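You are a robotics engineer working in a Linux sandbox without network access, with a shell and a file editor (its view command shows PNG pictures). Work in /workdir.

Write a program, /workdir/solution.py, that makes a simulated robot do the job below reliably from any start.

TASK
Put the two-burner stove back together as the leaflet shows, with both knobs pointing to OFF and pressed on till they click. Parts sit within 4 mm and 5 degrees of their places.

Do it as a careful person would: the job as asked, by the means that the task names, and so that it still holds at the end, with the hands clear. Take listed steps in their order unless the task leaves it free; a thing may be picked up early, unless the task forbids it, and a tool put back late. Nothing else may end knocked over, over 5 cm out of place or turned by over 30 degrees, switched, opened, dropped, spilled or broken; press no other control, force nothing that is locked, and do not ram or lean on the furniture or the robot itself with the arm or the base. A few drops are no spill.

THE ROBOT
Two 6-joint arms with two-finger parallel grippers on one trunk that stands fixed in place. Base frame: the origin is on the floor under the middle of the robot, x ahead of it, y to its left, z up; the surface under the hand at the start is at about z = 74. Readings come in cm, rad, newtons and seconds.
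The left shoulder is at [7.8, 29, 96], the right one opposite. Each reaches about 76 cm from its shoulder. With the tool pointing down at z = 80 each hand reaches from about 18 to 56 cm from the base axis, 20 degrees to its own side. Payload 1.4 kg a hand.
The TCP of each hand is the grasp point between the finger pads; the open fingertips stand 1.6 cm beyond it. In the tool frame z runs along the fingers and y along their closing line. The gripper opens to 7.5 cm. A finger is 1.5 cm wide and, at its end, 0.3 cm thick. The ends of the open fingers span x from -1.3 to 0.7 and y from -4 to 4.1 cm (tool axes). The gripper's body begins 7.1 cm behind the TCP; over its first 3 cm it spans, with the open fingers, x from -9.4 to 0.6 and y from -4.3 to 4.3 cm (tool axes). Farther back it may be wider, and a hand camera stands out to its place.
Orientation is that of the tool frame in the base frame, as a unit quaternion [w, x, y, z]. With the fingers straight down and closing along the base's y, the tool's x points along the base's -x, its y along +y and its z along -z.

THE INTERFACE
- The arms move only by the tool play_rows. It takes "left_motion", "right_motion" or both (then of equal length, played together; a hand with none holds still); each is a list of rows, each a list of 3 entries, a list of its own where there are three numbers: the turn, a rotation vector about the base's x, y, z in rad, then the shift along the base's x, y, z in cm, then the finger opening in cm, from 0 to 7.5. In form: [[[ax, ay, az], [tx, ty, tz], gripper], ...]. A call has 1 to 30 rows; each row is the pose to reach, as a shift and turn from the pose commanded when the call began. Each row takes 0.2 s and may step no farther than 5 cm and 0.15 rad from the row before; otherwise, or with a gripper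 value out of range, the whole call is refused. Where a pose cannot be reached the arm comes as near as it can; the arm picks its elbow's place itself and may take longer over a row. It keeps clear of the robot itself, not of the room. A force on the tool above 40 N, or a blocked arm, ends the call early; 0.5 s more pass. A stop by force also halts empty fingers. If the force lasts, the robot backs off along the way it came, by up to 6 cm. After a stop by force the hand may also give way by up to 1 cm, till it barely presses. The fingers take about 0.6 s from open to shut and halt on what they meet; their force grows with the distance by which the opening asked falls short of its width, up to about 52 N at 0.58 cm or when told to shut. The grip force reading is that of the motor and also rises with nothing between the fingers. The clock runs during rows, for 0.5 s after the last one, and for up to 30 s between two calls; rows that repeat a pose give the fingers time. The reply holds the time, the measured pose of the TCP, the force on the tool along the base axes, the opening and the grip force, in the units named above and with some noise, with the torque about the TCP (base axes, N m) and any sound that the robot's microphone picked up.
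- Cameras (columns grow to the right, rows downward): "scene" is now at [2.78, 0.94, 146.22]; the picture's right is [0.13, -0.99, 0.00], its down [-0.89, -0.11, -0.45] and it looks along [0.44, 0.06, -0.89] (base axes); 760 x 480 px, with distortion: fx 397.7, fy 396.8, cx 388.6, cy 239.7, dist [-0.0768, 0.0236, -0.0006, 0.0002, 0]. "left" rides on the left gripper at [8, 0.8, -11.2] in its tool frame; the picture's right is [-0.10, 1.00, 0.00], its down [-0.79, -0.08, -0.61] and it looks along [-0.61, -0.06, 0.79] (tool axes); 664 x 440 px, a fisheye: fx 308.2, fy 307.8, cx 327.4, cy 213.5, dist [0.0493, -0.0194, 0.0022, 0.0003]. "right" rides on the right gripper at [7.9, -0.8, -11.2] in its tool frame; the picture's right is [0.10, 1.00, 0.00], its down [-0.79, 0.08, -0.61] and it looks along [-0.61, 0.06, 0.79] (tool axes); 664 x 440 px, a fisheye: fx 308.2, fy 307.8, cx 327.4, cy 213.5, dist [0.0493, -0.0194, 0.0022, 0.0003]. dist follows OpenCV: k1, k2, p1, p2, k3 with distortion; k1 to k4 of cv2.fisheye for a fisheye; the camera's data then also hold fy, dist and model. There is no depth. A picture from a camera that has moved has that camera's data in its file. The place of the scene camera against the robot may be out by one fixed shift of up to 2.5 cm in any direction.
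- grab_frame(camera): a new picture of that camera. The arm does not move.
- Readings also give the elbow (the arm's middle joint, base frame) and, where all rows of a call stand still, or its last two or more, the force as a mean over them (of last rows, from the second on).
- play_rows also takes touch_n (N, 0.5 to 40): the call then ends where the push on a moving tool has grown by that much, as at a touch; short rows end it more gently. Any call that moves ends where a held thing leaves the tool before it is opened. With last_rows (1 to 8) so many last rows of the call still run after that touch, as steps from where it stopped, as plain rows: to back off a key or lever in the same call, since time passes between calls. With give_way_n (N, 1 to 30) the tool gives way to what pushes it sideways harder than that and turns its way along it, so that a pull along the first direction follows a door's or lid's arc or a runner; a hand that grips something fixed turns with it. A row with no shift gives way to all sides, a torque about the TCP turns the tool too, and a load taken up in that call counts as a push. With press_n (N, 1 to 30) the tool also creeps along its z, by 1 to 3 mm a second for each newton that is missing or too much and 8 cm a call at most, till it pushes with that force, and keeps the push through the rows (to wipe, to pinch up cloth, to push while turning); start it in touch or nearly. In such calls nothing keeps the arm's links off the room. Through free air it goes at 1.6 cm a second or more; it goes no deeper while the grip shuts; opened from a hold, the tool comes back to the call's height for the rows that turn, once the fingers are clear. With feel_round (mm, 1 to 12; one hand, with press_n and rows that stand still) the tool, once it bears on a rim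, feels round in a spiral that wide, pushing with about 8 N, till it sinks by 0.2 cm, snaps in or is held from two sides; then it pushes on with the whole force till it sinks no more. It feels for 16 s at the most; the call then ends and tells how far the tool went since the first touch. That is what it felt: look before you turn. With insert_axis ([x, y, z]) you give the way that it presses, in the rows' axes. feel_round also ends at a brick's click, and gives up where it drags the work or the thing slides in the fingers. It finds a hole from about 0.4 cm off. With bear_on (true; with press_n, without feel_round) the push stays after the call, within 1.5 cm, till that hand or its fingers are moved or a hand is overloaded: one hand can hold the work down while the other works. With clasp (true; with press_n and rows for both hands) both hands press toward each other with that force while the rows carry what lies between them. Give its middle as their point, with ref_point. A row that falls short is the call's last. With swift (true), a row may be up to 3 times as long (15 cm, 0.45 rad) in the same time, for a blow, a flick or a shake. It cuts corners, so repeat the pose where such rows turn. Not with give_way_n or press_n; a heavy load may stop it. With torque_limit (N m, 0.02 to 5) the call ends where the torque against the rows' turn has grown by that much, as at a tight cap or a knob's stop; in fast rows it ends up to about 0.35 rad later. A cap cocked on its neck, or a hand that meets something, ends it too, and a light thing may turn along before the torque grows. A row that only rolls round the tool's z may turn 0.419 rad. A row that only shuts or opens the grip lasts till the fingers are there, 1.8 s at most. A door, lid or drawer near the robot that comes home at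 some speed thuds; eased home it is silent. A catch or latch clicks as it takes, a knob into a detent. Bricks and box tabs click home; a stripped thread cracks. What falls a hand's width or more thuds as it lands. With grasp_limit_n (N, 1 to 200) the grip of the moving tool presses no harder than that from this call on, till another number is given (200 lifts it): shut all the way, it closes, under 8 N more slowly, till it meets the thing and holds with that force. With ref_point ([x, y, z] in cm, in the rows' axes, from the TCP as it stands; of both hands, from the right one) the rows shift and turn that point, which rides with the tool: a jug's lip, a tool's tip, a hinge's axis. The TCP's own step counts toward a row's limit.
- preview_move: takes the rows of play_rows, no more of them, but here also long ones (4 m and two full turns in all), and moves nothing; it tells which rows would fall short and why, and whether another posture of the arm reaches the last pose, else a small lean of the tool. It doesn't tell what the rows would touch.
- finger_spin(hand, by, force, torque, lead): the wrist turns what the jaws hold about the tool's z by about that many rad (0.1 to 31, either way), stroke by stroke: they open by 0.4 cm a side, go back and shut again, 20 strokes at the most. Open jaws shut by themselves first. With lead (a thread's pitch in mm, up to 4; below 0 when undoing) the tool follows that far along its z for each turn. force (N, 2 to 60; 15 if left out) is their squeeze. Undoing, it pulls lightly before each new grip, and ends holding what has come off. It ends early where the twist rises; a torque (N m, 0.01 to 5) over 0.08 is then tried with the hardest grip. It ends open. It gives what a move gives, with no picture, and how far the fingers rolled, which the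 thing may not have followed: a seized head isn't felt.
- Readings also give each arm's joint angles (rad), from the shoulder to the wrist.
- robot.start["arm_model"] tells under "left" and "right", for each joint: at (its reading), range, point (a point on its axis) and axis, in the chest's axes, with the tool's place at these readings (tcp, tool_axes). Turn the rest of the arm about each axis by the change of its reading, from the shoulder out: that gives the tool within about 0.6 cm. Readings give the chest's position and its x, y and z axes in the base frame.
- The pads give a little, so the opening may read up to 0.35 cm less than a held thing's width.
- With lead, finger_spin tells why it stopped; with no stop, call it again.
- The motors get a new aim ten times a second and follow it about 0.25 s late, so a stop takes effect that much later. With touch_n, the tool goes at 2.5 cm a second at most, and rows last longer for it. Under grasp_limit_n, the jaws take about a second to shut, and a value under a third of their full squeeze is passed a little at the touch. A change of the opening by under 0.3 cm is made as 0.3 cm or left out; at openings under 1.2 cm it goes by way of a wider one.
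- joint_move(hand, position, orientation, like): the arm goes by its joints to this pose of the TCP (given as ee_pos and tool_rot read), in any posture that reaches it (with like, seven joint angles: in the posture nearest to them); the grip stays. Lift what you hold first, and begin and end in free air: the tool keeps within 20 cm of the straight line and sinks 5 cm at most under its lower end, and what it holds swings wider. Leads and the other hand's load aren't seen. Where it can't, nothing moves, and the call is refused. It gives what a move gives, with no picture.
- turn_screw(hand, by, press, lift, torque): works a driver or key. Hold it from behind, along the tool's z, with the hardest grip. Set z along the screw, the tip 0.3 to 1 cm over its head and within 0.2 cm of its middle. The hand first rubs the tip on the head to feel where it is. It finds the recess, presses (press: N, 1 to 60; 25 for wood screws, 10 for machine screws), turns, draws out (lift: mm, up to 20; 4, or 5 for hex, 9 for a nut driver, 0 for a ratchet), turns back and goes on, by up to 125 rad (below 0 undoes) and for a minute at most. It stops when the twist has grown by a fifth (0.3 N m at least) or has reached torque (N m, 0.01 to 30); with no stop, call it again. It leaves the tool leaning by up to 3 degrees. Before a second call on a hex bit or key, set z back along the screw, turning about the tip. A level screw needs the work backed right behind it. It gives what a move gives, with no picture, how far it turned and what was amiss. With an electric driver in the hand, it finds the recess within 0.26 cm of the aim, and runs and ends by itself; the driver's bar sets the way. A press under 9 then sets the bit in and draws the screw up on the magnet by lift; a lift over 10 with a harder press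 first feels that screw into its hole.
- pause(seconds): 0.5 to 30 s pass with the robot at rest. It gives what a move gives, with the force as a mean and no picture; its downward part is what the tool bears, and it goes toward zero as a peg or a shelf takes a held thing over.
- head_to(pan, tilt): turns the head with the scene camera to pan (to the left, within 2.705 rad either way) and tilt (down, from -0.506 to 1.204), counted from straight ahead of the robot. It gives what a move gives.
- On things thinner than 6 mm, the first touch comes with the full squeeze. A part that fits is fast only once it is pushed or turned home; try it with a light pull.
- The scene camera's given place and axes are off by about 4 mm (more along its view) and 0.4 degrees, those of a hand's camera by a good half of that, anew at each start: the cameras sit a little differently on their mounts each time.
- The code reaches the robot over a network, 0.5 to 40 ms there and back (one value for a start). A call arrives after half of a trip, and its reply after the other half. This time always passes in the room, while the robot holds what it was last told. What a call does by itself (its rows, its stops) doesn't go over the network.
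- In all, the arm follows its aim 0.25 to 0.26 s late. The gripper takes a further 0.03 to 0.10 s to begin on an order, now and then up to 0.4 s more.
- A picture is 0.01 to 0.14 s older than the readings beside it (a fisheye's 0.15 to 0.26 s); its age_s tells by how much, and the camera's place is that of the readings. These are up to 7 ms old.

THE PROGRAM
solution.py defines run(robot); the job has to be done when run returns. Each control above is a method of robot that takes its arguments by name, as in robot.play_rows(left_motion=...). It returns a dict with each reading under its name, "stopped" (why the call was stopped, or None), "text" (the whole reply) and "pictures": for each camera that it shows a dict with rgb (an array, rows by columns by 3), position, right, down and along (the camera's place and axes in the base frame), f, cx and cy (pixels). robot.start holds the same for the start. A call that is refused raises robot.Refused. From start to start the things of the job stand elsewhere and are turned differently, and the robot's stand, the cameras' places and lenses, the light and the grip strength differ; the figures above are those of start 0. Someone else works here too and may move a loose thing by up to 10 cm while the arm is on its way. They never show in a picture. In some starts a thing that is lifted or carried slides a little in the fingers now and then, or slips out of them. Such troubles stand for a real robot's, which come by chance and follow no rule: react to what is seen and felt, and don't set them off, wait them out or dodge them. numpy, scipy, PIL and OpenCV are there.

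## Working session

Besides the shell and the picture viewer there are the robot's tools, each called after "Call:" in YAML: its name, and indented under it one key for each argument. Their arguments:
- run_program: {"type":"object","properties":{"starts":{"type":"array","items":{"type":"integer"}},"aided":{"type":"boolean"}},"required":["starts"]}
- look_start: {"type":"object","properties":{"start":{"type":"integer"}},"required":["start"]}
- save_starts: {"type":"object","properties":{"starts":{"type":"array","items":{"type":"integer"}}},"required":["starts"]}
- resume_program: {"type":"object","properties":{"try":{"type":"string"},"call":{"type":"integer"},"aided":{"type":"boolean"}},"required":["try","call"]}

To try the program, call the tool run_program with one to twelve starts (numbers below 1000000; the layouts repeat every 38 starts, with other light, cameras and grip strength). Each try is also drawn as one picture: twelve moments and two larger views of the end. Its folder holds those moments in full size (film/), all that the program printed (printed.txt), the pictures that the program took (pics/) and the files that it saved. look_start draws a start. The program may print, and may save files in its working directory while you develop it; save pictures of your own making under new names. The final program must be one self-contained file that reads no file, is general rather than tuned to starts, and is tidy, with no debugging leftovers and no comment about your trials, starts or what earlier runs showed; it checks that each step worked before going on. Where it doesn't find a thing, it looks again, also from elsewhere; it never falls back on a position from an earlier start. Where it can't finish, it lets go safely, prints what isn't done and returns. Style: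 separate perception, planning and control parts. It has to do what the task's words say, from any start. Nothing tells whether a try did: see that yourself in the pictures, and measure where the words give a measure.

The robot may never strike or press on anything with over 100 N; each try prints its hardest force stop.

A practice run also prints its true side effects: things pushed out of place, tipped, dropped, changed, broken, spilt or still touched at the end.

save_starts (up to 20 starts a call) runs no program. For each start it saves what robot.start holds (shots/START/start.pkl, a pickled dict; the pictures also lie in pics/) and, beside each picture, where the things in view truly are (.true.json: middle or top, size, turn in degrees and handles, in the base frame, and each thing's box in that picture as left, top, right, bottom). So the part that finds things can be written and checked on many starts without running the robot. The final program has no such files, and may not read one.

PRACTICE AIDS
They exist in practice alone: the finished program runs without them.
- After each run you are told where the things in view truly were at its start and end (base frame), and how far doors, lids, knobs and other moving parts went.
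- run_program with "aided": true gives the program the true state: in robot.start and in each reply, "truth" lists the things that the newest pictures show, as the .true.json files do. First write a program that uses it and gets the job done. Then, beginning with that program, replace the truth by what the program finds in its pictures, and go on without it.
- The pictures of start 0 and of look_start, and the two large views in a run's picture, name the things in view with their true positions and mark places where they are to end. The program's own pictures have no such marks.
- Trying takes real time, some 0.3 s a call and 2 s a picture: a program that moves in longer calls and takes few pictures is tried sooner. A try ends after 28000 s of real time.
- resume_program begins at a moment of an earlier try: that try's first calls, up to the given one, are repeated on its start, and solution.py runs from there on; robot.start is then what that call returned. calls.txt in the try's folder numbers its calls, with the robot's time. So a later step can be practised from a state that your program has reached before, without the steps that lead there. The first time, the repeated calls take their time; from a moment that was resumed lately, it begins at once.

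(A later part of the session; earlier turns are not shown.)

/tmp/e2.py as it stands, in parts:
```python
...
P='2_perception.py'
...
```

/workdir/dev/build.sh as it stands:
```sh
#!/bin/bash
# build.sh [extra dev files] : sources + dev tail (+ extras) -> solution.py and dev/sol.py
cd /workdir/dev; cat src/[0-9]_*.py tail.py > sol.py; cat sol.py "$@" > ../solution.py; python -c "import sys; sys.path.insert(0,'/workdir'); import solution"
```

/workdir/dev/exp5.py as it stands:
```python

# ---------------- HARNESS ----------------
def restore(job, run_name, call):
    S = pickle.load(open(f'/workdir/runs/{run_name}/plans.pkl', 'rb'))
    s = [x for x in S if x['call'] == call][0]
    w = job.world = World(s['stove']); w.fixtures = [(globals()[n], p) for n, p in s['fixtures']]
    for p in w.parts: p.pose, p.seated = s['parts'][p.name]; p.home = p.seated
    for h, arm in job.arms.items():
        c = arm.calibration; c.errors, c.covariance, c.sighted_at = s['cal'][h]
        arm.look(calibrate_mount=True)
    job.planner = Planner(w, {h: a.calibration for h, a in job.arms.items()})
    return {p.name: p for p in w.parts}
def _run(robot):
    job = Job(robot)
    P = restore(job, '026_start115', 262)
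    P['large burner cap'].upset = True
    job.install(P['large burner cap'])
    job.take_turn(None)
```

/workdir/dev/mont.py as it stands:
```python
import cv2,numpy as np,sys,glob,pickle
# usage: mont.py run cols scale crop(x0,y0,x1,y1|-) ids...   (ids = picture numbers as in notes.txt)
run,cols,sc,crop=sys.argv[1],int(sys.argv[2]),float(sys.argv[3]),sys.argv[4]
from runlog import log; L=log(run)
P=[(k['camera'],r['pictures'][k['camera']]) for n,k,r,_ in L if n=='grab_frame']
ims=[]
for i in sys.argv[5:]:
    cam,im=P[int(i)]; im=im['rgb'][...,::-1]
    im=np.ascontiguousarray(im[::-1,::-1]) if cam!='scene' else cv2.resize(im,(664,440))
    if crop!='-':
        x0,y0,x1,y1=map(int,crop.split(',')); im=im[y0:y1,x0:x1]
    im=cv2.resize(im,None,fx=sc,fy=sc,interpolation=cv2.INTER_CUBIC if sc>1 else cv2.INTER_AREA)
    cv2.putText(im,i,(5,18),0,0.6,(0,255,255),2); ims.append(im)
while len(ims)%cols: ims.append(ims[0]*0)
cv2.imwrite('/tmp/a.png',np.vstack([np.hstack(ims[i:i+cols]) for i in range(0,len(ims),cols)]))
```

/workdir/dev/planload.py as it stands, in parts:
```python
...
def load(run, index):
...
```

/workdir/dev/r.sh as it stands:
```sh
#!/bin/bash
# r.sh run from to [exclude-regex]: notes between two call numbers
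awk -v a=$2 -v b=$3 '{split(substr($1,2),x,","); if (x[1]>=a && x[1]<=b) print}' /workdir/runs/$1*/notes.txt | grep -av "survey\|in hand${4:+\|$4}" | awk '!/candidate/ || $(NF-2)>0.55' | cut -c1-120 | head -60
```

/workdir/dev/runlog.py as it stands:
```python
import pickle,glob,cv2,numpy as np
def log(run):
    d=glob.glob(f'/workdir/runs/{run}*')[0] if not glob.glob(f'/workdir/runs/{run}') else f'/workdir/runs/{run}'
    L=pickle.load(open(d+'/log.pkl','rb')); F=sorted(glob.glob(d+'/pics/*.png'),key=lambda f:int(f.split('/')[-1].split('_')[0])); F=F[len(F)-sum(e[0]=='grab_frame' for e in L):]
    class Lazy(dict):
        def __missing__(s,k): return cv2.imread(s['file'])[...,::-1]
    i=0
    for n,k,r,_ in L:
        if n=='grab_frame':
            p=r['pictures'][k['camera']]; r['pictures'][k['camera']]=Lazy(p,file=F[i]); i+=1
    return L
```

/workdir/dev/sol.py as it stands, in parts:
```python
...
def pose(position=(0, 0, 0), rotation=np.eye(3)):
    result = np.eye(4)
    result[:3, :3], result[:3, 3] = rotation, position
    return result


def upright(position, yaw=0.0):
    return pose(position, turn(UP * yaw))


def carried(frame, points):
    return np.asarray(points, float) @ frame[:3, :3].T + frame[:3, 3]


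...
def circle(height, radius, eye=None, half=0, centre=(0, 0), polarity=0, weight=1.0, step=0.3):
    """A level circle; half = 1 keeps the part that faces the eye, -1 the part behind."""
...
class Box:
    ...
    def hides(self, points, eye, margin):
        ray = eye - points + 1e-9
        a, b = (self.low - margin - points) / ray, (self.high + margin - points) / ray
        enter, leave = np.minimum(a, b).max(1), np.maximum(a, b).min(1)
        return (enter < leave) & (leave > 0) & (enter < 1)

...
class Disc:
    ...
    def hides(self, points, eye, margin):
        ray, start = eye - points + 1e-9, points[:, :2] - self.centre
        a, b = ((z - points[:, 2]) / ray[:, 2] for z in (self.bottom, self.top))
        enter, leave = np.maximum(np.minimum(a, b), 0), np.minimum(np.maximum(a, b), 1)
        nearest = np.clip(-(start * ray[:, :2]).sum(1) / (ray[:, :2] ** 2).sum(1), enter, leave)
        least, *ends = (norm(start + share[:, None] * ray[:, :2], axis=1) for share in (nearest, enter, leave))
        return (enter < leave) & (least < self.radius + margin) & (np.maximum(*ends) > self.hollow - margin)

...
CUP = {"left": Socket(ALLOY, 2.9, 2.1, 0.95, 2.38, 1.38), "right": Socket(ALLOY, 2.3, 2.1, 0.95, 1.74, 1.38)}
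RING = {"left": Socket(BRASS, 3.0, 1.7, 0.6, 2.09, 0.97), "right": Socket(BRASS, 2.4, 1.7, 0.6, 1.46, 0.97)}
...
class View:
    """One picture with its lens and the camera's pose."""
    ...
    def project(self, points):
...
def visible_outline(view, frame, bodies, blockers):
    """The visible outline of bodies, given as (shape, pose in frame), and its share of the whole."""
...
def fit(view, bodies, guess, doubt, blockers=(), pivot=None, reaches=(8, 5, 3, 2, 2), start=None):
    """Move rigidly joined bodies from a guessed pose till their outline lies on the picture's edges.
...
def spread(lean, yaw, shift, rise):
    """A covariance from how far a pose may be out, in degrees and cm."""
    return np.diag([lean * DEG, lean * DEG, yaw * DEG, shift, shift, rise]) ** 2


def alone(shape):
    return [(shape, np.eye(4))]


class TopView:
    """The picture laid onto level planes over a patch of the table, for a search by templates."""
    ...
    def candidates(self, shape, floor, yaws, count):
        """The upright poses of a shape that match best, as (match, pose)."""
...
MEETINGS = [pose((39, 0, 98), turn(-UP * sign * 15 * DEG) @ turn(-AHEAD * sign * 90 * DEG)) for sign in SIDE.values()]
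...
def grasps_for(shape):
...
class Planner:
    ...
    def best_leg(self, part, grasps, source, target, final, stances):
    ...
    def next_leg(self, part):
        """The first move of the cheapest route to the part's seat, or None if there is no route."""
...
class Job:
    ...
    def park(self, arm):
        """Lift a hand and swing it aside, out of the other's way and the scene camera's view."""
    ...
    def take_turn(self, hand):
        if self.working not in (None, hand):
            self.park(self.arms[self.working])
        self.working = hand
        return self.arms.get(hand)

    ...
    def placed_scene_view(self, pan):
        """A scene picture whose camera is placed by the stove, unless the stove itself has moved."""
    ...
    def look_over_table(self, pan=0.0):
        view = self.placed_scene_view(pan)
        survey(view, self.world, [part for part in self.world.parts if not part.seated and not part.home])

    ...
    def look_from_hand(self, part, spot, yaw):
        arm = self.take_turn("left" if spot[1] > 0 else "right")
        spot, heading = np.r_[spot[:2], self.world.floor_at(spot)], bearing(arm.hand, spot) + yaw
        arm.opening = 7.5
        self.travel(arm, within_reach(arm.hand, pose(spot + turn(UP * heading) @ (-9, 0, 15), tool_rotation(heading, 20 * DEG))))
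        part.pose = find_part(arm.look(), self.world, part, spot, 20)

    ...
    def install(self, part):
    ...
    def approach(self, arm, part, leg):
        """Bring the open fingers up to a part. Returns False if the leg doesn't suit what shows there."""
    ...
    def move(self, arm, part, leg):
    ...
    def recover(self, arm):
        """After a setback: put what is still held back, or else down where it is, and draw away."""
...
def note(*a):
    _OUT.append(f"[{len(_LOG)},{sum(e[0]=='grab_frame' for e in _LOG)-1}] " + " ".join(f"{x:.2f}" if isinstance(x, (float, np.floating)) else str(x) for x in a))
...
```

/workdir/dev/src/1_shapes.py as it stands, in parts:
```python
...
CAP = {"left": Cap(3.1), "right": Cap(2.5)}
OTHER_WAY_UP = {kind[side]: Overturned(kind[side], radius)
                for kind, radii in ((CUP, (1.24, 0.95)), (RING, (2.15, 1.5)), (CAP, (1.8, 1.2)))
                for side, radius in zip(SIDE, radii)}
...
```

View /tmp/b.png

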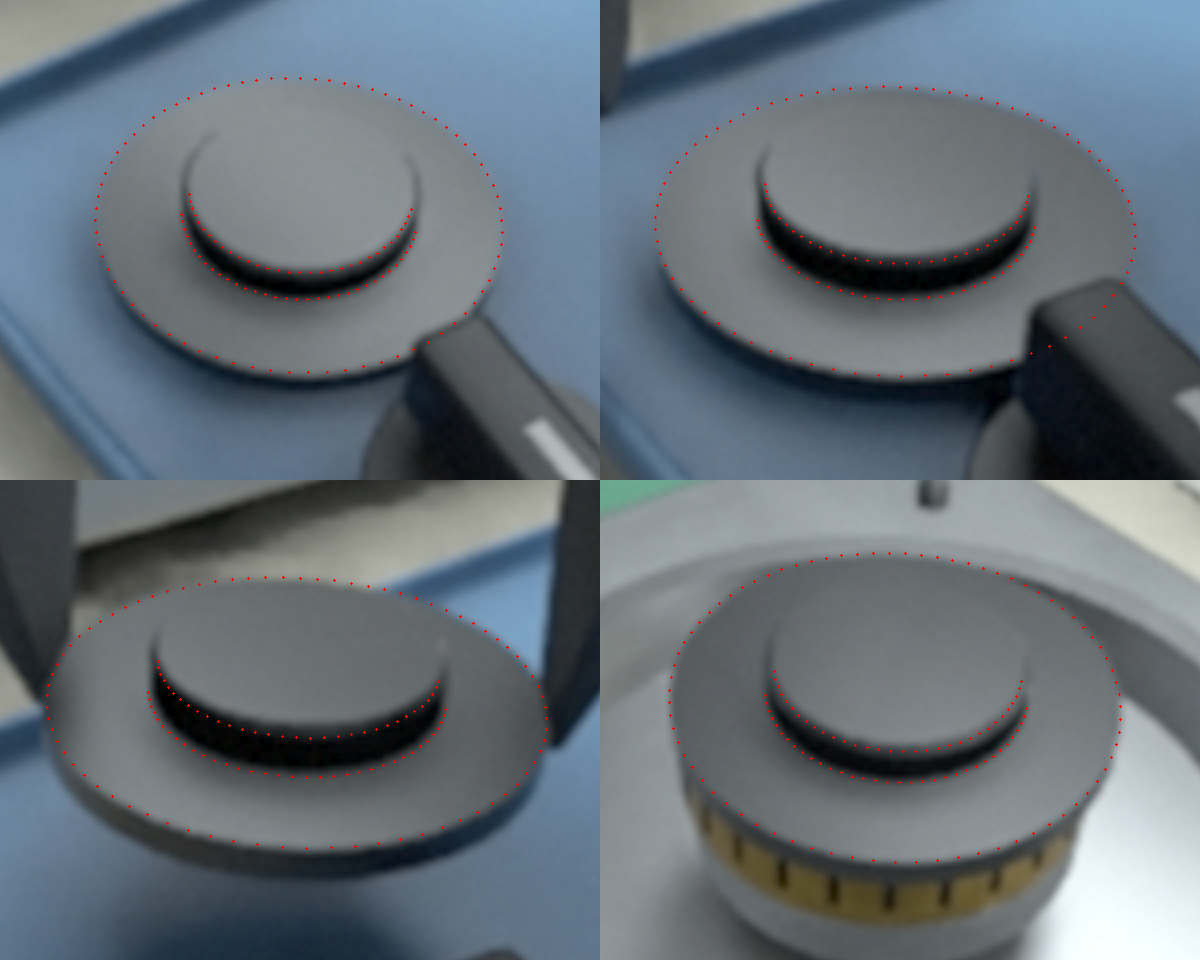

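```bash
cd /workdir/dev; python - <<'EOF'
s=open('exp5.py').read()
s=s.replace("    P['large burner cap'].upset = True\n","    P['large burner cap'].shape = OTHER_WAY_UP[CAP['left']]\n")
open('exp5.py','w').write(s)
EOF
./build.sh exp5.py
```

```text
(no output)
```

Call:
resume_program:
  try: "026_start115"
  call: 261
  aided: true

```text
start 115: the program ran to its end; ended at 611 s after 74 calls; force stops 0; side effects: none; picture: runs/029_start115/film.png
truly, at the start (base frame, cm): two-burner stove middle [42.7, -2.7, 77.7], turned -89.0 degrees; drip pan middle [35.9, 47.2, 75.0], turned -112.0 degrees; large burner cup middle [72.7, -32.0, 75.0], turned -88.0 degrees; large flame ring middle [51.9, 29.6, 75.2], turned -88.0 degrees; large burner cap middle [31.1, -34.2, 75.0], turned 14.0 degrees; pan support middle [56.0, 45.5, 77.0], turned -88.0 degrees; drip pan middle [37.5, -52.2, 75.0], turned -89.0 degrees; small burner cup middle [59.8, 26.6, 75.4], turned 80.0 degrees; small flame ring middle [52.6, -38.1, 75.2], turned 51.0 degrees; small burner cap middle [41.2, 27.9, 75.0], turned 0.0 degrees; pan support middle [56.3, -51.9, 77.0], turned -89.0 degrees; stove knob middle [33.0, 33.3, 75.5], turned 9.0 degrees; stove knob middle [31.3, -41.5, 75.5], turned 168.0 degrees; green stove tray middle [47.1, 39.9, 74.6], turned -88.0 degrees; blue stove tray middle [47.3, -46.6, 74.6], turned -89.0 degrees; roti cloth middle [50.6, 68.1, 75.3], its own corners [[43.0, 68.6, 74.1], [50.6, 72.8, 74.1], [63.2, 73.2, 74.1], [51.9, 63.0, 74.1]], 30% lying open
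truly, at the end (base frame, cm): two-burner stove middle [42.7, -2.7, 77.7], turned -89.0 degrees; drip pan middle [44.8, 9.4, 80.8], turned -172.0 degrees; large burner cup middle [44.7, 9.4, 81.5], turned -24.0 degrees; large flame ring middle [44.7, 9.4, 82.7], turned -114.0 degrees; large burner cap middle [44.7, 9.4, 83.6], turned 121.0 degrees; pan support middle [56.0, 45.5, 77.0], turned -88.0 degrees; drip pan middle [45.2, -14.8, 80.8], turned -44.0 degrees; small burner cup middle [45.2, -14.7, 81.5], turned 111.0 degrees; small flame ring middle [45.2, -14.7, 82.7], turned 97.0 degrees; small burner cap middle [41.2, 27.9, 75.0], turned 0.0 degrees; pan support middle [56.3, -51.9, 77.0], turned -89.0 degrees; stove knob middle [33.0, 33.3, 75.5], turned 9.0 degrees; stove knob middle [31.3, -41.5, 75.5], turned 168.0 degrees; blue stove tray middle [47.3, -46.6, 74.6], turned -89.0 degrees; green stove tray middle [47.1, 39.9, 74.6], turned -88.0 degrees
```

```bash
cd /workdir/dev; d=$(ls -d ../runs/* | tail -1); echo $d; cat $d/notes.txt | cut -c1-190; cat $d/printed.txt
```

```text
../runs/029_start115
[4,1] == large burner cap right rest cost 2.60 tilt 21.00 w 6.20 0.00 yaws 30.00 -0.00
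[7,2]   candidate large burner cap [ 33.27 -37.03  74.82] 0.65 0.98 0.50
[7,2]   ways [('Overturned', np.float64(0.65), np.float64(0.98))]
[7,2]   seen [ 0.    0.    0.    0.46 -0.25 -0.53]
[10,3]   follow Overturned [-0.12 -0.14 -0.   -0.02 -0.05 -0.04] 0.65 0.94
[10,3]   seen [ 0.    0.   -0.    0.45 -0.3  -0.56]
[12,3]    !! play_rows stopped in row 5 (right hand): the force on the tool changed by as much as was asked []
[12,3]   at it [-0.17 -0.   -0.21  0.05  0.02  0.37]
[13,3]   grip width 6.02 6.20
[16,4]   follow Overturned [-0.12  0.28 -0.22 -0.05 -0.17 -0.36] 0.64 0.87
[16,4]   in hand [-0.12  0.28 -0.22 -0.05 -0.17 -0.36]
[20,5]   follow Overturned [-0.08 -0.   -0.67  0.07  0.05 -0.04] 0.57 0.87
[24,6]   follow Cap [ 0.33  0.08 -0.06 -0.33 -0.43  0.05] 0.58 1.00
[27,7]   follow Cap [ 0.24  0.06 -0.25  0.01 -0.09  0.04] 0.64 1.00
[30,8]   follow Cap [-0.03 -0.01  0.06 -0.   -0.   -0.01] 0.63 1.00
[33,8]   taken 6.02 6.20
[39,9]       T large burner cap [32.5, 14.8, 87.5] 1
[39,9]   follow Cap [ 0.67  0.33 -0.    0.15  0.07 -0.1 ] 0.78 0.69
[39,9]   stove [-0.06 -0.06 -0.19 -0.01 -0.29 -0.05] 0.70 0.26
[46,10]       T large burner cap [32.3, 15.1, 80.8] 0
[46,10]   stove [ 0.07 -0.01  0.02 -0.01  0.04 -0.06] 0.71 0.24
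[46,10]   candidate large burner cap [32.76 14.1  81.16] 0.87 1.00 0.49
[46,10]   ways [('Cap', np.float64(0.87), np.float64(1.0))]
[46,10] == large burner cap left final cost 1.04 tilt 8.00 w 6.20 0.00 yaws -29.99 -28.68
[49,11]   candidate large burner cap [32.8  14.09 81.14] 0.87 1.00 0.34
[49,11]   ways [('Cap', np.float64(0.87), np.float64(1.0))]
[49,11]   seen [ 0.    0.    0.    0.04 -0.01 -0.02]
[52,12]   follow Cap [ 0.04  0.37  0.   -0.05 -0.05 -0.04] 0.82 1.00
[52,12]   seen [ 0.    0.    0.   -0.01 -0.06 -0.06]
[54,12]   at it [ 0.04 -0.03  0.13  0.06  0.02  0.05]
[55,12]   grip width 6.02 6.20
[58,13]       T large burner cap [32.4, 15.2, 83.5] 0
[58,13]   follow Cap [ 0.81  0.57  0.06  0.06  0.12 -0.06] 0.78 0.72
[58,13]   in hand [ 0.81  0.57  0.06  0.06  0.12 -0.06]
[61,14]       T large burner cap [44.6, 9.2, 90.8] 1
[61,14]   follow Cap [-0.13 -0.1   0.02  0.01  0.03 -0.  ] 0.77 0.72
[61,14]   stove [-0.01  0.07 -0.06 -0.08 -0.16  0.13] 0.73 0.55
[64,15]       T large burner cap [44.7, 9.4, 84.7] 1
[64,15]   follow Cap [ 0.12  0.23 -0.01  0.01 -0.02  0.04] 0.80 0.72
[64,15]   stove [-0.02  0.   -0.04 -0.01 -0.02  0.01] 0.73 0.43
[64,15]   servo [-0.24 -0.2  -0.   -0.01 -0.04 -0.12]
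[67,16]       T large burner cap [44.7, 9.4, 83.6] 0
[67,16]   follow Cap [ 0.8   1.44  0.   -0.06  0.04  0.01] 0.58 0.71
[67,16]   stove [-0.01 -0.05  0.01  0.02  0.01  0.04] 0.73 0.43
[67,16]   down [0.65 0.99 0.02 0.05 0.04 0.03] [3.7, -2.1, 5.4]
[72,17]   stove [ 0.04  0.08  0.01 -0.05  0.   -0.09] 0.71 0.49
[72,17]   follow Cap [-0.25  0.22 -0.    0.05  0.06 -0.01] 0.59 0.80
[72,17]   seat large burner cap [-0.25  0.22 -0.    0.05  0.06 -0.01]
[74,17] cpu 12.42
```

```bash
cd /workdir/dev; python - <<'EOF'
import pickle
for s in pickle.load(open('/workdir/runs/026_start115/plans.pkl','rb')): print(s['call'],s['name'])
EOF
sed -n 60,80p ../runs/026_start115/calls.txt | cut -c1-100
python - <<'EOF'
s=open('exp5.py').read()
s=s[:s.index("def _run(robot):")]+'''
_follow = follow_part
def follow_part(view, shape, expected, doubt, blockers=(), pivot=None):
    seen = _follow(view, shape, expected, doubt, blockers, pivot)
    return expected if seen is None and isinstance(shape, Overturned) else seen
def overturn(job, part):
    for _ in range(4):
        grasps = [g for g in grasps_for(part.shape) if g.width > 3]
        leg = min((job.planner.best_leg(part, grasps, part.pose, place, False, {}) for place in MEETINGS), key=lambda l: l.cost)
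        if leg.cost == np.inf: leg = job.planner.next_leg(part)
        note('== OVERTURN', part.name, leg.hand, leg.cost)
        arm = job.take_turn(leg.hand)
        if job.approach(arm, part, leg):
            job.move(arm, part, leg)
            if isinstance(part.shape, Overturned): return
def _run(robot):
    job = Job(robot)
    for arm in job.arms.values(): job.park(arm)
    P = restore(job, RUN, CALL)
    for part in job.world.parts[2:8]:
        try:
            overturn(job, part)
            spot = part.pose[:3, 3].copy(); note('OVERTURNED', part.name, spot)
            job.placed_scene_view(0.0)
            for yaw in (0.6, -0.6):
                job.look_from_hand(part, spot, yaw)
            part.pose = upright(spot)
        except Setback as reason:
            note('SETBACK', reason); job.recover(job.arms[job.working]); job.look_over_table()
        job.install(part)
    job.take_turn(None)
_find = find_part
def find_part(view, world, part, around, half=13):
    seen = _find(view, world, part, around, half)
    return upright(around) if seen is None and isinstance(part.shape, Overturned) else seen
'''
open('exp5.py','w').write(s)
EOF
```

```text
30 left drip pan
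59 right drip pan
90 large burner cup
116 large burner cup
145 small burner cup
175 large flame ring
201 small flame ring
229 large burner cap
239 large burner cap
242 large burner cap
262 large burner cap
60 151.1 s play_rows
61 152.4 s play_rows
62 156.2 s play_rows
63 157.2 s pause
64 157.2 s grab_frame
65 160.0 s play_rows
66 161.0 s pause
67 161.1 s grab_frame
68 164.2 s play_rows
69 165.9 s play_rows
70 166.9 s play_rows
71 168.0 s play_rows
72 169.1 s pause
73 169.1 s grab_frame
74 176.7 s play_rows
75 178.0 s play_rows
76 179.1 s pause
77 179.1 s grab_frame
78 181.6 s play_rows
79 183.4 s play_rows
80 184.4 s pause
```

```bash
cd /workdir/dev; sed -n 88,91p ../runs/026_start115/calls.txt; echo "RUN, CALL = '026_start115', 90" >> exp5.py; ./build.sh exp5.py
```

```text
88 193.9 s play_rows
89 194.9 s pause
90 195.0 s grab_frame
91 208.6 s play_rows
```

Call:
resume_program:
  try: "026_start115"
  call: 89
  aided: true

```text
start 115: the program ran to its end; ended at 1623 s after 745 calls; force stops 0; side effects: none; picture: runs/030_start115/film.png
truly, at the start (base frame, cm): two-burner stove middle [42.7, -2.7, 77.7], turned -89.0 degrees; drip pan middle [35.9, 47.2, 75.0], turned -112.0 degrees; large burner cup middle [72.7, -32.0, 75.0], turned -88.0 degrees; large flame ring middle [51.9, 29.6, 75.2], turned -88.0 degrees; large burner cap middle [31.1, -34.2, 75.0], turned 14.0 degrees; pan support middle [56.0, 45.5, 77.0], turned -88.0 degrees; drip pan middle [37.5, -52.2, 75.0], turned -89.0 degrees; small burner cup middle [59.8, 26.6, 75.4], turned 80.0 degrees; small flame ring middle [52.6, -38.1, 75.2], turned 51.0 degrees; small burner cap middle [41.2, 27.9, 75.0], turned 0.0 degrees; pan support middle [56.3, -51.9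, 77.0], turned -89.0 degrees; stove knob middle [33.0, 33.3, 75.5], turned 9.0 degrees; stove knob middle [31.3, -41.5, 75.5], turned 168.0 degrees; green stove tray middle [47.1, 39.9, 74.6], turned -88.0 degrees; blue stove tray middle [47.3, -46.6, 74.6], turned -89.0 degrees; roti cloth middle [50.6, 68.1, 75.3], its own corners [[43.0, 68.6, 74.1], [50.6, 72.8, 74.1], [63.2, 73.2, 74.1], [51.9, 63.0, 74.1]], 30% lying open
truly, at the end (base frame, cm): two-burner stove middle [42.7, -2.7, 77.7], turned -89.0 degrees; drip pan middle [44.8, 9.4, 80.8], turned -172.0 degrees; large burner cup middle [44.7, 9.3, 81.5], turned -25.0 degrees; large flame ring middle [44.7, 9.3, 82.7], turned -86.0 degrees; large burner cap middle [44.7, 9.3, 84.2], turned 21.0 degrees; pan support middle [56.0, 45.5, 77.0], turned -88.0 degrees; drip pan middle [45.2, -14.8, 80.8], turned -44.0 degrees; small burner cup middle [45.2, -14.5, 81.5], turned 97.0 degrees; small flame ring middle [45.1, -14.6, 82.7], turned 100.0 degrees; small burner cap middle [45.2, -14.6, 83.6], turned 179.0 degrees; pan support middle [56.4, -51.9, 77.0], turned -89.0 degrees; stove knob middle [33.0, 33.3, 75.5], turned 9.0 degrees; stove knob middle [31.4, -41.5, 75.5], turned 168.0 degrees; blue stove tray middle [47.3, -46.6, 74.6], turned -89.0 degrees; green stove tray middle [47.2, 39.9, 74.6], turned -88.0 degrees
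```

```bash
cd /workdir/dev; d=$(ls -d ../runs/* | tail -1); echo $d; grep -E '==|OVERT|SETB|taken|!!|follow Over|ways|seat ' $d/notes.txt | cut -c1-150; cat $d/printed.txt
```

```text
../runs/030_start115
[7,1] == OVERTURN large burner cup right 4.63
[11,2]   ways [('Socket', np.float64(0.64), np.float64(1.0))]
[11,2] == OVERTURN large burner cup right 5.47
[14,3]   ways [('Socket', np.float64(0.64), np.float64(1.0))]
[32,7]   follow Overturned [-6.61 -1.79 -7.47 -0.51 -0.44 -0.05] 0.64 1.00
[33,7]    !! play_rows  ['left hand out of reach, approached as far as the arm can: row 2 (row 2: joint 4 at its end (1 is at the shoulder); short by 
[37,7] SETBACK out of reach
[52,8] == large burner cup right rest cost 4.09 tilt 48.00 w 5.80 0.00 yaws 0.01 61.32
[56,9]   ways [('Socket', np.float64(0.66), np.float64(1.0))]
[78,13]   ways [('Socket', np.float64(0.53), np.float64(1.0))]
[78,13] == large burner cup left final cost 0.17 tilt 8.00 w 5.80 0.00 yaws -29.99 -28.68
[83,14]   ways [('Socket', np.float64(0.83), np.float64(1.0))]
[108,20]   seat large burner cup [ 1.29  1.56 -0.01 -0.02  0.04 -0.02]
[108,20] == OVERTURN small burner cup left 4.03
[111,21]   ways [('Socket', np.float64(0.73), np.float64(1.0))]
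[128,25]   follow Overturned [ 4.54 -1.26  0.84  0.39  0.34  0.03] 0.63 1.00
[132,26]   follow Overturned [-1.54  0.11  3.26  0.09  0.65  0.29] 0.66 1.00
[135,27]   follow Overturned [-1.01  0.2  -0.05 -0.11 -0.07 -0.04] 0.64 1.00
[138,27]   taken 4.48 4.60
[144,28]   follow Overturned [-0.73 -1.46 -0.03  0.15  0.04 -0.04] 0.66 0.81
[146,28]    !! play_rows stopped in row 3 (right hand): the force on the tool changed by as much as was asked []
[151,29]   ways [('Overturned', np.float64(0.79), np.float64(1.0))]
[151,29] OVERTURNED small burner cup [ 33.2  -15.95  80.7 ]
[157,31]   ways [('Overturned', np.float64(0.65), np.float64(1.0))]
[160,32]   ways [('Overturned', np.float64(0.68), np.float64(1.0))]
[160,32] == small burner cup left rest cost 6.53 tilt 21.00 w 4.60 0.00 yaws -60.00 0.00
[165,33]   ways [('Overturned', np.float64(0.65), np.float64(1.0))]
[168,34]   follow Overturned [ 0.74  0.78 -0.42 -0.01  0.    0.19] 0.53 1.00
[174,35]   follow Overturned [ 0.59  0.26  0.13 -0.08  0.33 -0.1 ] 0.59 0.80
[178,36]   follow Overturned [ 0.23 -0.04 -0.33  0.    0.2  -0.02] 0.57 0.80
[192,39]   taken 4.45 4.60
[200,40]    !! play_rows stopped in row 3 (right hand): the force on the tool changed by as much as was asked []
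[205,41]   ways [('Socket', np.float64(0.82), np.float64(1.0))]
[205,41] == small burner cup right final cost 1.47 tilt 0.00 w 4.60 0.00 yaws 29.99 31.32
[208,42]   ways [('Socket', np.float64(0.81), np.float64(1.0))]
[231,48]   seat small burner cup [-1.29  1.75 -0.    0.04 -0.04 -0.01]
[231,48] == OVERTURN large flame ring left 2.01
[235,49]   ways [('Socket', np.float64(0.89), np.float64(1.0))]
[252,53]   follow Overturned [-0.11  0.02  3.34  0.36  0.42 -0.19] 0.63 1.00
[255,54]   follow Overturned [ 1.33 -0.32  0.96 -0.12  0.04  0.06] 0.61 1.00
[258,55]   follow Overturned [-0.62  0.15 -0.68 -0.02 -0.02  0.01] 0.59 1.00
[261,55]   taken 5.94 6.00
[267,56]   follow Overturned [-2.45 -0.93  0.    0.17 -0.01 -0.11] 0.81 0.82
[269,56]    !! play_rows stopped in row 3 (right hand): the force on the tool changed by as much as was asked []
[274,57]   ways [('Overturned', np.float64(0.84), np.float64(1.0))]
[274,57] OVERTURNED large flame ring [ 33.52 -16.14  80.98]
[280,59]   ways [('Overturned', np.float64(0.85), np.float64(1.0))]
[283,60]   ways [('Overturned', np.float64(0.84), np.float64(1.0))]
[283,60] == large flame ring left rest cost 4.42 tilt 21.00 w 6.00 0.00 yaws -60.00 0.00
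[288,61]   ways [('Overturned', np.float64(0.71), np.float64(1.0))]
[291,62]   follow Overturned [ 0.13  0.4   0.01 -0.06 -0.03  0.07] 0.62 1.00
[297,63]   follow Overturned [ 0.09  0.24  0.22  0.13  0.04 -0.01] 0.67 0.80
[301,64]   follow Overturned [ 0.13 -0.1  -0.04  0.12 -0.05 -0.01] 0.63 0.79
[315,67]   taken 5.91 6.00
[324,68]    !! play_rows stopped in row 3 (right hand): the force on the tool changed by as much as was asked []
[329,69]   ways [('Socket', np.float64(0.8), np.float64(1.0))]
[329,69] == large flame ring left final cost 1.13 tilt 21.00 w 6.00 0.00 yaws -60.45 -28.68
[334,70]   ways [('Socket', np.float64(0.79), np.float64(1.0))]
[358,76]   seat large flame ring [ 0.92  1.41 -0.    0.   -0.07 -0.01]
[358,76] == OVERTURN small flame ring right 1.93
[363,77]   ways [('Socket', np.float64(0.82), np.float64(1.0))]
[380,81]   follow Overturned [-2.33 -0.7  -3.47 -0.35 -0.44 -0.02] 0.59 1.00
[384,82]   follow Overturned [-0.33 -0.13 -1.02 -0.07 -0.17  0.05] 0.62 1.00
[387,83]   follow Overturned [ 0.39  0.1   0.22 -0.01  0.02 -0.03] 0.57 1.00
[390,83]   taken 4.73 4.80
[396,84]   follow Overturned [ 3.43  0.54 -0.14  0.25  0.04  0.11] 0.55 0.82
[399,84]    !! play_rows stopped in row 3 (left hand): the force on the tool changed by as much as was asked []
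[404,85]   ways [('Overturned', np.float64(0.8), np.float64(1.0))]
[404,85] OVERTURNED small flame ring [32.8  14.07 81.06]
[410,87]   ways [('Overturned', np.float64(0.88), np.float64(1.0))]
[413,88]   ways [('Overturned', np.float64(0.82), np.float64(1.0))]
[413,88] == small flame ring right rest cost 3.96 tilt 21.00 w 4.80 0.00 yaws 60.00 -0.00
[418,89]   ways [('Overturned', np.float64(0.63), np.float64(1.0))]
[421,90]   follow Overturned [ 0.16  0.07  0.32 -0.14 -0.02  0.07] 0.58 1.00
[427,91]   follow Overturned [ 0.06  0.81 -0.09 -0.04 -0.13 -0.2 ] 0.49 0.81
[431,92]   follow Overturned [-0.34  0.07  0.5   0.01 -0.03 -0.15] 0.64 0.81
[445,95]   taken 4.73 4.80
[458,97]   ways [('Socket', np.float64(0.87), np.float64(1.0))]
[458,97] == small flame ring right final cost 1.38 tilt 21.00 w 4.80 0.00 yaws 59.99 31.32
[463,98]   ways [('Socket', np.float64(0.76), np.float64(1.0))]
[487,104]   seat small flame ring [-1.3   1.56 -0.   -0.04 -0.01 -0.  ]
[487,104] == OVERTURN large burner cap right 0.01
[490,105]   ways [('Cap', np.float64(0.59), np.float64(0.88))]
[495,106]    !! play_rows stopped in row 2 (right hand): the force on the tool changed by as much as was asked []
[497,106] == OVERTURN large burner cap right 2.38
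[500,107]   ways [('Cap', np.float64(0.78), np.float64(1.0))]
[500,107] == OVERTURN large burner cap right 2.86
[503,108]   ways [('Cap', np.float64(0.76), np.float64(1.0))]
[521,112]   follow Overturned [-1.13 -0.35 -3.02 -0.25 -0.05 -0.26] 0.56 1.00
[525,113]   follow Overturned [-0.24 -0.02  0.18 -0.01 -0.12  0.05] 0.54 1.00
[528,114]   follow Overturned [-0.1   0.02  0.53 -0.02 -0.06 -0.02] 0.52 1.00
[531,114]   taken 5.99 6.20
[537,115]   follow Overturned [ 0.77 -0.45  0.01  0.17  0.08 -0.09] 0.54 0.84
[544,116]   ways [('Overturned', np.float64(0.8), np.float64(1.0))]
[544,116] OVERTURNED large burner cap [32.79 14.06 81.  ]
[550,118]   ways [('Overturned', np.float64(0.82), np.float64(1.0))]
[553,119]   ways [('Overturned', np.float64(0.81), np.float64(1.0))]
[553,119] == large burner cap left rest cost 4.33 tilt 21.00 w 6.20 0.00 yaws -30.00 0.00
[556,120]   ways [('Overturned', np.float64(0.79), np.float64(1.0))]
[559,121]   follow Overturned [-0.1  -0.01 -0.    0.02 -0.02 -0.06] 0.75 1.00
[565,122]   follow Overturned [ 0.03 -0.42  0.19  0.1   0.08 -0.05] 0.69 0.83
[568,123]   follow Overturned [ 0.22 -0.03  0.1   0.09  0.12 -0.04] 0.56 0.83
[576,124] SETBACK it doesn't show in the other hand 5.99
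[580,124]    !! play_rows stopped in row 3 (left hand): the force on the tool changed by as much as was asked []
[589,125] == large burner cap right rest cost 5.11 tilt 21.00 w 6.20 0.00 yaws 60.00 -0.00
[593,126]   ways [('Overturned', np.float64(0.69), np.float64(1.0)), ('Cap', np.float64(0.84), np.float64(1.0))]
[593,126] == large burner cap left final cost 2.89 tilt 8.00 w 6.20 0.00 yaws -45.00 -28.68
[598,127]   ways [('Cap', np.float64(0.89), np.float64(1.0)), ('Overturned', np.float64(0.78), np.float64(1.0))]
[601,128]   ways [('Cap', np.float64(0.91), np.float64(1.0)), ('Overturned', np.float64(0.76), np.float64(1.0))]
[622,133]   seat large burner cap [-0.41 -0.37  0.    0.13 -0.05  0.02]
[622,133] == OVERTURN small burner cap left 2.32
[625,134]   ways [('Cap', np.float64(0.84), np.float64(1.0))]
[641,138]   follow Overturned [ 2.26 -0.62  3.19  0.34 -0.02 -0.27] 0.53 1.00
[644,139]   follow Overturned [ 0.39 -0.1   0.44 -0.02  0.27  0.07] 0.51 1.00
[647,140]   follow Overturned [ 0.2  -0.02 -0.36  0.03  0.1   0.05] 0.52 1.00
[650,140]   taken 4.82 5.00
[656,141]   follow Overturned [-0.94 -1.69 -0.07 -0.03 -0.14 -0.14] 0.52 0.84
[658,141]    !! play_rows stopped in row 3 (right hand): the force on the tool changed by as much as was asked []
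[663,142]   ways [('Overturned', np.float64(0.77), np.float64(1.0))]
[663,142] OVERTURNED small burner cap [ 33.46 -16.03  81.11]
[669,144]   ways [('Overturned', np.float64(0.77), np.float64(1.0))]
[672,145]   ways [('Overturned', np.float64(0.78), np.float64(1.0))]
[672,145] == small burner cap right rest cost 3.67 tilt 21.00 w 5.00 0.00 yaws 30.00 -0.00
[675,146]   ways [('Overturned', np.float64(0.75), np.float64(1.0))]
[679,147]   follow Overturned [-0.01 -0.01 -0.01  0.05 -0.07 -0.08] 0.70 1.00
[681,147]    !! play_rows stopped in row 5 (right hand): the force on the tool changed by as much as was asked []
[685,148]   follow Overturned [ 0.02  0.24 -0.15 -0.03 -0.11 -0.38] 0.62 0.84
[688,149]   follow Overturned [ 0.02  0.12 -0.36  0.07 -0.04 -0.09] 0.52 0.84
[701,152]   taken 4.82 5.00
[709,153]    !! play_rows stopped in row 3 (left hand): the force on the tool changed by as much as was asked []
[714,154]   ways [('Cap', np.float64(0.86), np.float64(1.0))]
[714,154] == small burner cap right final cost 1.71 tilt 21.00 w 5.00 0.00 yaws 60.01 31.32
[719,155]   ways [('Cap', np.float64(0.73), np.float64(1.0))]
[737,159]    !! play_rows stopped in row 3 (right hand): the force on the tool changed by as much as was asked []
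[744,161]   seat small burner cap [-0.19  0.4   0.   -0.03  0.11 -0.01]
```

```bash
cd /workdir/dev; ./r.sh 030_start115 20 36 | cut -c1-200; ./r.sh 030_start115 566 577 | cut -c1-200; python mont.py 030_start115 3 0.7 - 6 7 25 33 53 61 81 89 124
```

```text
[20,4]   at it [-0.13 -0.22  0.13  0.06  0.01  0.09]
[21,4]   grip width 5.60 5.80
[24,5]   follow Socket [-1.98  8.33 -0.05 -0.39 -0.09 -0.31] 0.63 0.69
[28,6]   follow Socket [ 0.25  0.05 -0.07  0.   -0.07  0.02] 0.61 0.69
[32,7]   follow Overturned [-6.61 -1.79 -7.47 -0.51 -0.44 -0.05] 0.64 1.00
[33,7]    !! play_rows  ['left hand out of reach, approached as far as the arm can: row 2 (row 2: joint 4 at its end (1 
[568,123]       T large burner cap [39.1, 2.0, 97.0] 90
[568,123]   follow Overturned [ 0.22 -0.03  0.1   0.09  0.12 -0.04] 0.56 0.83
[572,124]   follow Cap [-0.01 -0.05  3.13  0.3   0.39 -0.07] 0.47 1.00
[576,124] SETBACK it doesn't show in the other hand 5.99
```

View /tmp/a.png

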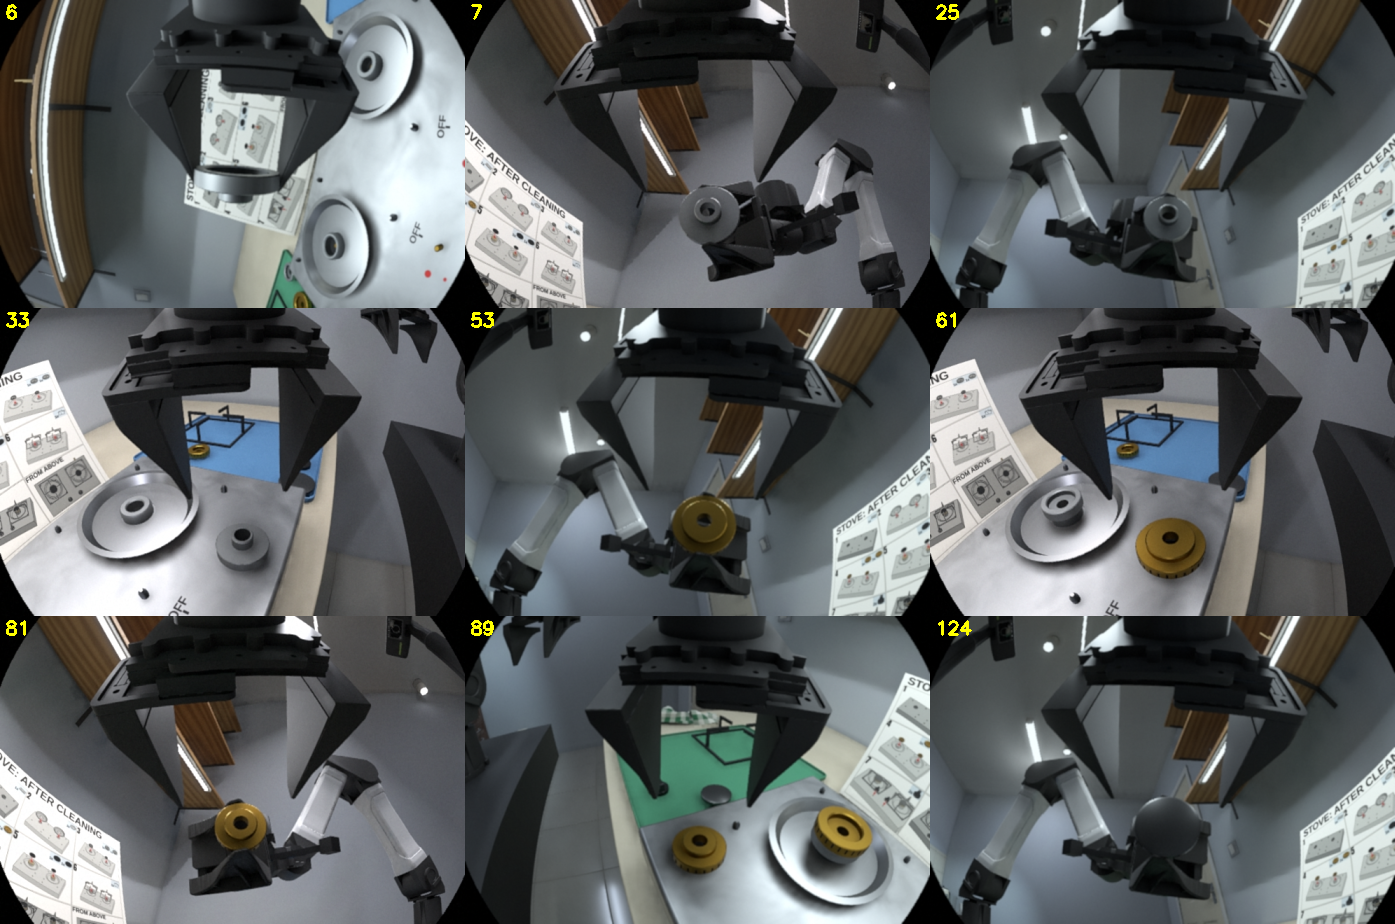

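```bash
cd /workdir/dev; cat > spig2.py <<'EOF'
import sys,cv2,numpy as np
from runlog import log
from sol import *
L=log('030_start115'); P=[(k['camera'],r['pictures'][k['camera']]) for n,k,r,_ in L if n=='grab_frame']
class O:
    period=0
    def __init__(s,base,p): s.b,s.p=base,p; s.solids=[]
    def outline(s,eye):
        foot,top,bt,low,hole=s.p; b=s.b
        sp=Disc(foot,bt,b.height); rim=circle(bt,b.radius,step=0.25)
        rows=[rim[~sp.hides(rim[:,:3],eye,0.08)],circle(b.height,top,eye,1,polarity=-1,step=top/12),circle(bt,foot,eye,1,polarity=1,step=top/12),circle(low,b.radius,eye,1,weight=0.3)]
        if hole: rows.append(circle(b.height,hole,polarity=1,step=0.15))
        return np.vstack(rows)
sets={'cupS':(CUP['right'],[29,31,32,33,34],(33.2,-16,80.6),[0.95,0.85,1.15,0.1,0.71]),'ringL':(RING['left'],[57,59,60,61,62],(33.5,-16,80.6),[2.15,2.05,1.1,0.1,0.71]),
 'ringS':(RING['right'],[85,87,88,89,90],(32.8,14,80.6),[1.5,1.4,1.1,0.1,0.71]),'capL':(CAP['left'],[116,118,119,120,121],(32.8,14,80.6),[1.8,1.68,0.7,0.3,0]),'capS':(CAP['right'],[142,144,145,146,147],(33.4,-16,80.6),[1.2,1.08,0.7,0.3,0])}
ims=[]
for name,(base,pics,p,par) in sets.items():
    V=[View(P[i][1]) for i in pics]; p=np.array(p); F=[]
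    for v in V:
        top=TopView(v,p[:2],np.full(2,5),0.15); sh=O(base,par)
        F.append(max((fit(v,alone(sh),g,spread(4,1,0.6,0.8)) for f in (0,0.7,-0.6) for _,g in top.candidates(sh,p[2]+f,[0],2)),key=lambda s:s.score).pose)
    def sc(par): return np.mean([fit(v,alone(O(base,par)),f,spread(4,1,0.6,0.8),reaches=(3,2,2)).score for v,f in zip(V,F)])
    best=sc(par); b0=best
    for step in (0.08,0.04,0.04):
        for j in range(5):
            if not par[j]: continue
            for sg in (1,-1):
                while True:
                    q=list(par); q[j]+=sg*step; s=sc(q)
                    if s>best+0.001: best,par=s,q
                    else: break
    print(name,round(b0,2),round(best,2),np.round(par,2))
    for k in (1,4):
        v=V[k]; s=fit(v,alone(O(base,par)),F[k],spread(4,1,0.6,0.8),reaches=(3,2,2))
        rows,_=visible_outline(v,s.pose,alone(O(base,par)),()); px=v.project(carried(s.pose,rows[:,:3])); c=px.mean(0).astype(int)
        K=2; im=cv2.resize(P[pics[k]][1]['rgb'][...,::-1],None,fx=K,fy=K,interpolation=cv2.INTER_CUBIC); im=(255*(im/255.)**0.7).astype(np.uint8)
        for q in px: cv2.circle(im,tuple(((q+0.5)*K).astype(int)),1,(0,0,255),-1)
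        im=cv2.copyMakeBorder(im,400,400,400,400,0); x,y=c*K+400
        ims.append(im[y-130:y+130,x-150:x+150][::-1,::-1])
cv2.imwrite('/tmp/a.png',np.vstack([np.hstack(ims[i::2]) for i in (0,1)]))
EOF
python spig2.py
```

```text
cupS 0.66 0.69 [0.95 0.89 1.15 0.02 0.67]
ringL 0.78 0.81 [ 2.15  2.01  1.14 -0.02  0.71]
ringS 0.77 0.77 [1.5  1.4  1.1  0.06 0.71]
capL 0.82 0.86 [1.8  1.68 0.62 0.14 0.  ]
capS 0.79 0.85 [1.2  1.04 0.66 0.22 0.  ]
```

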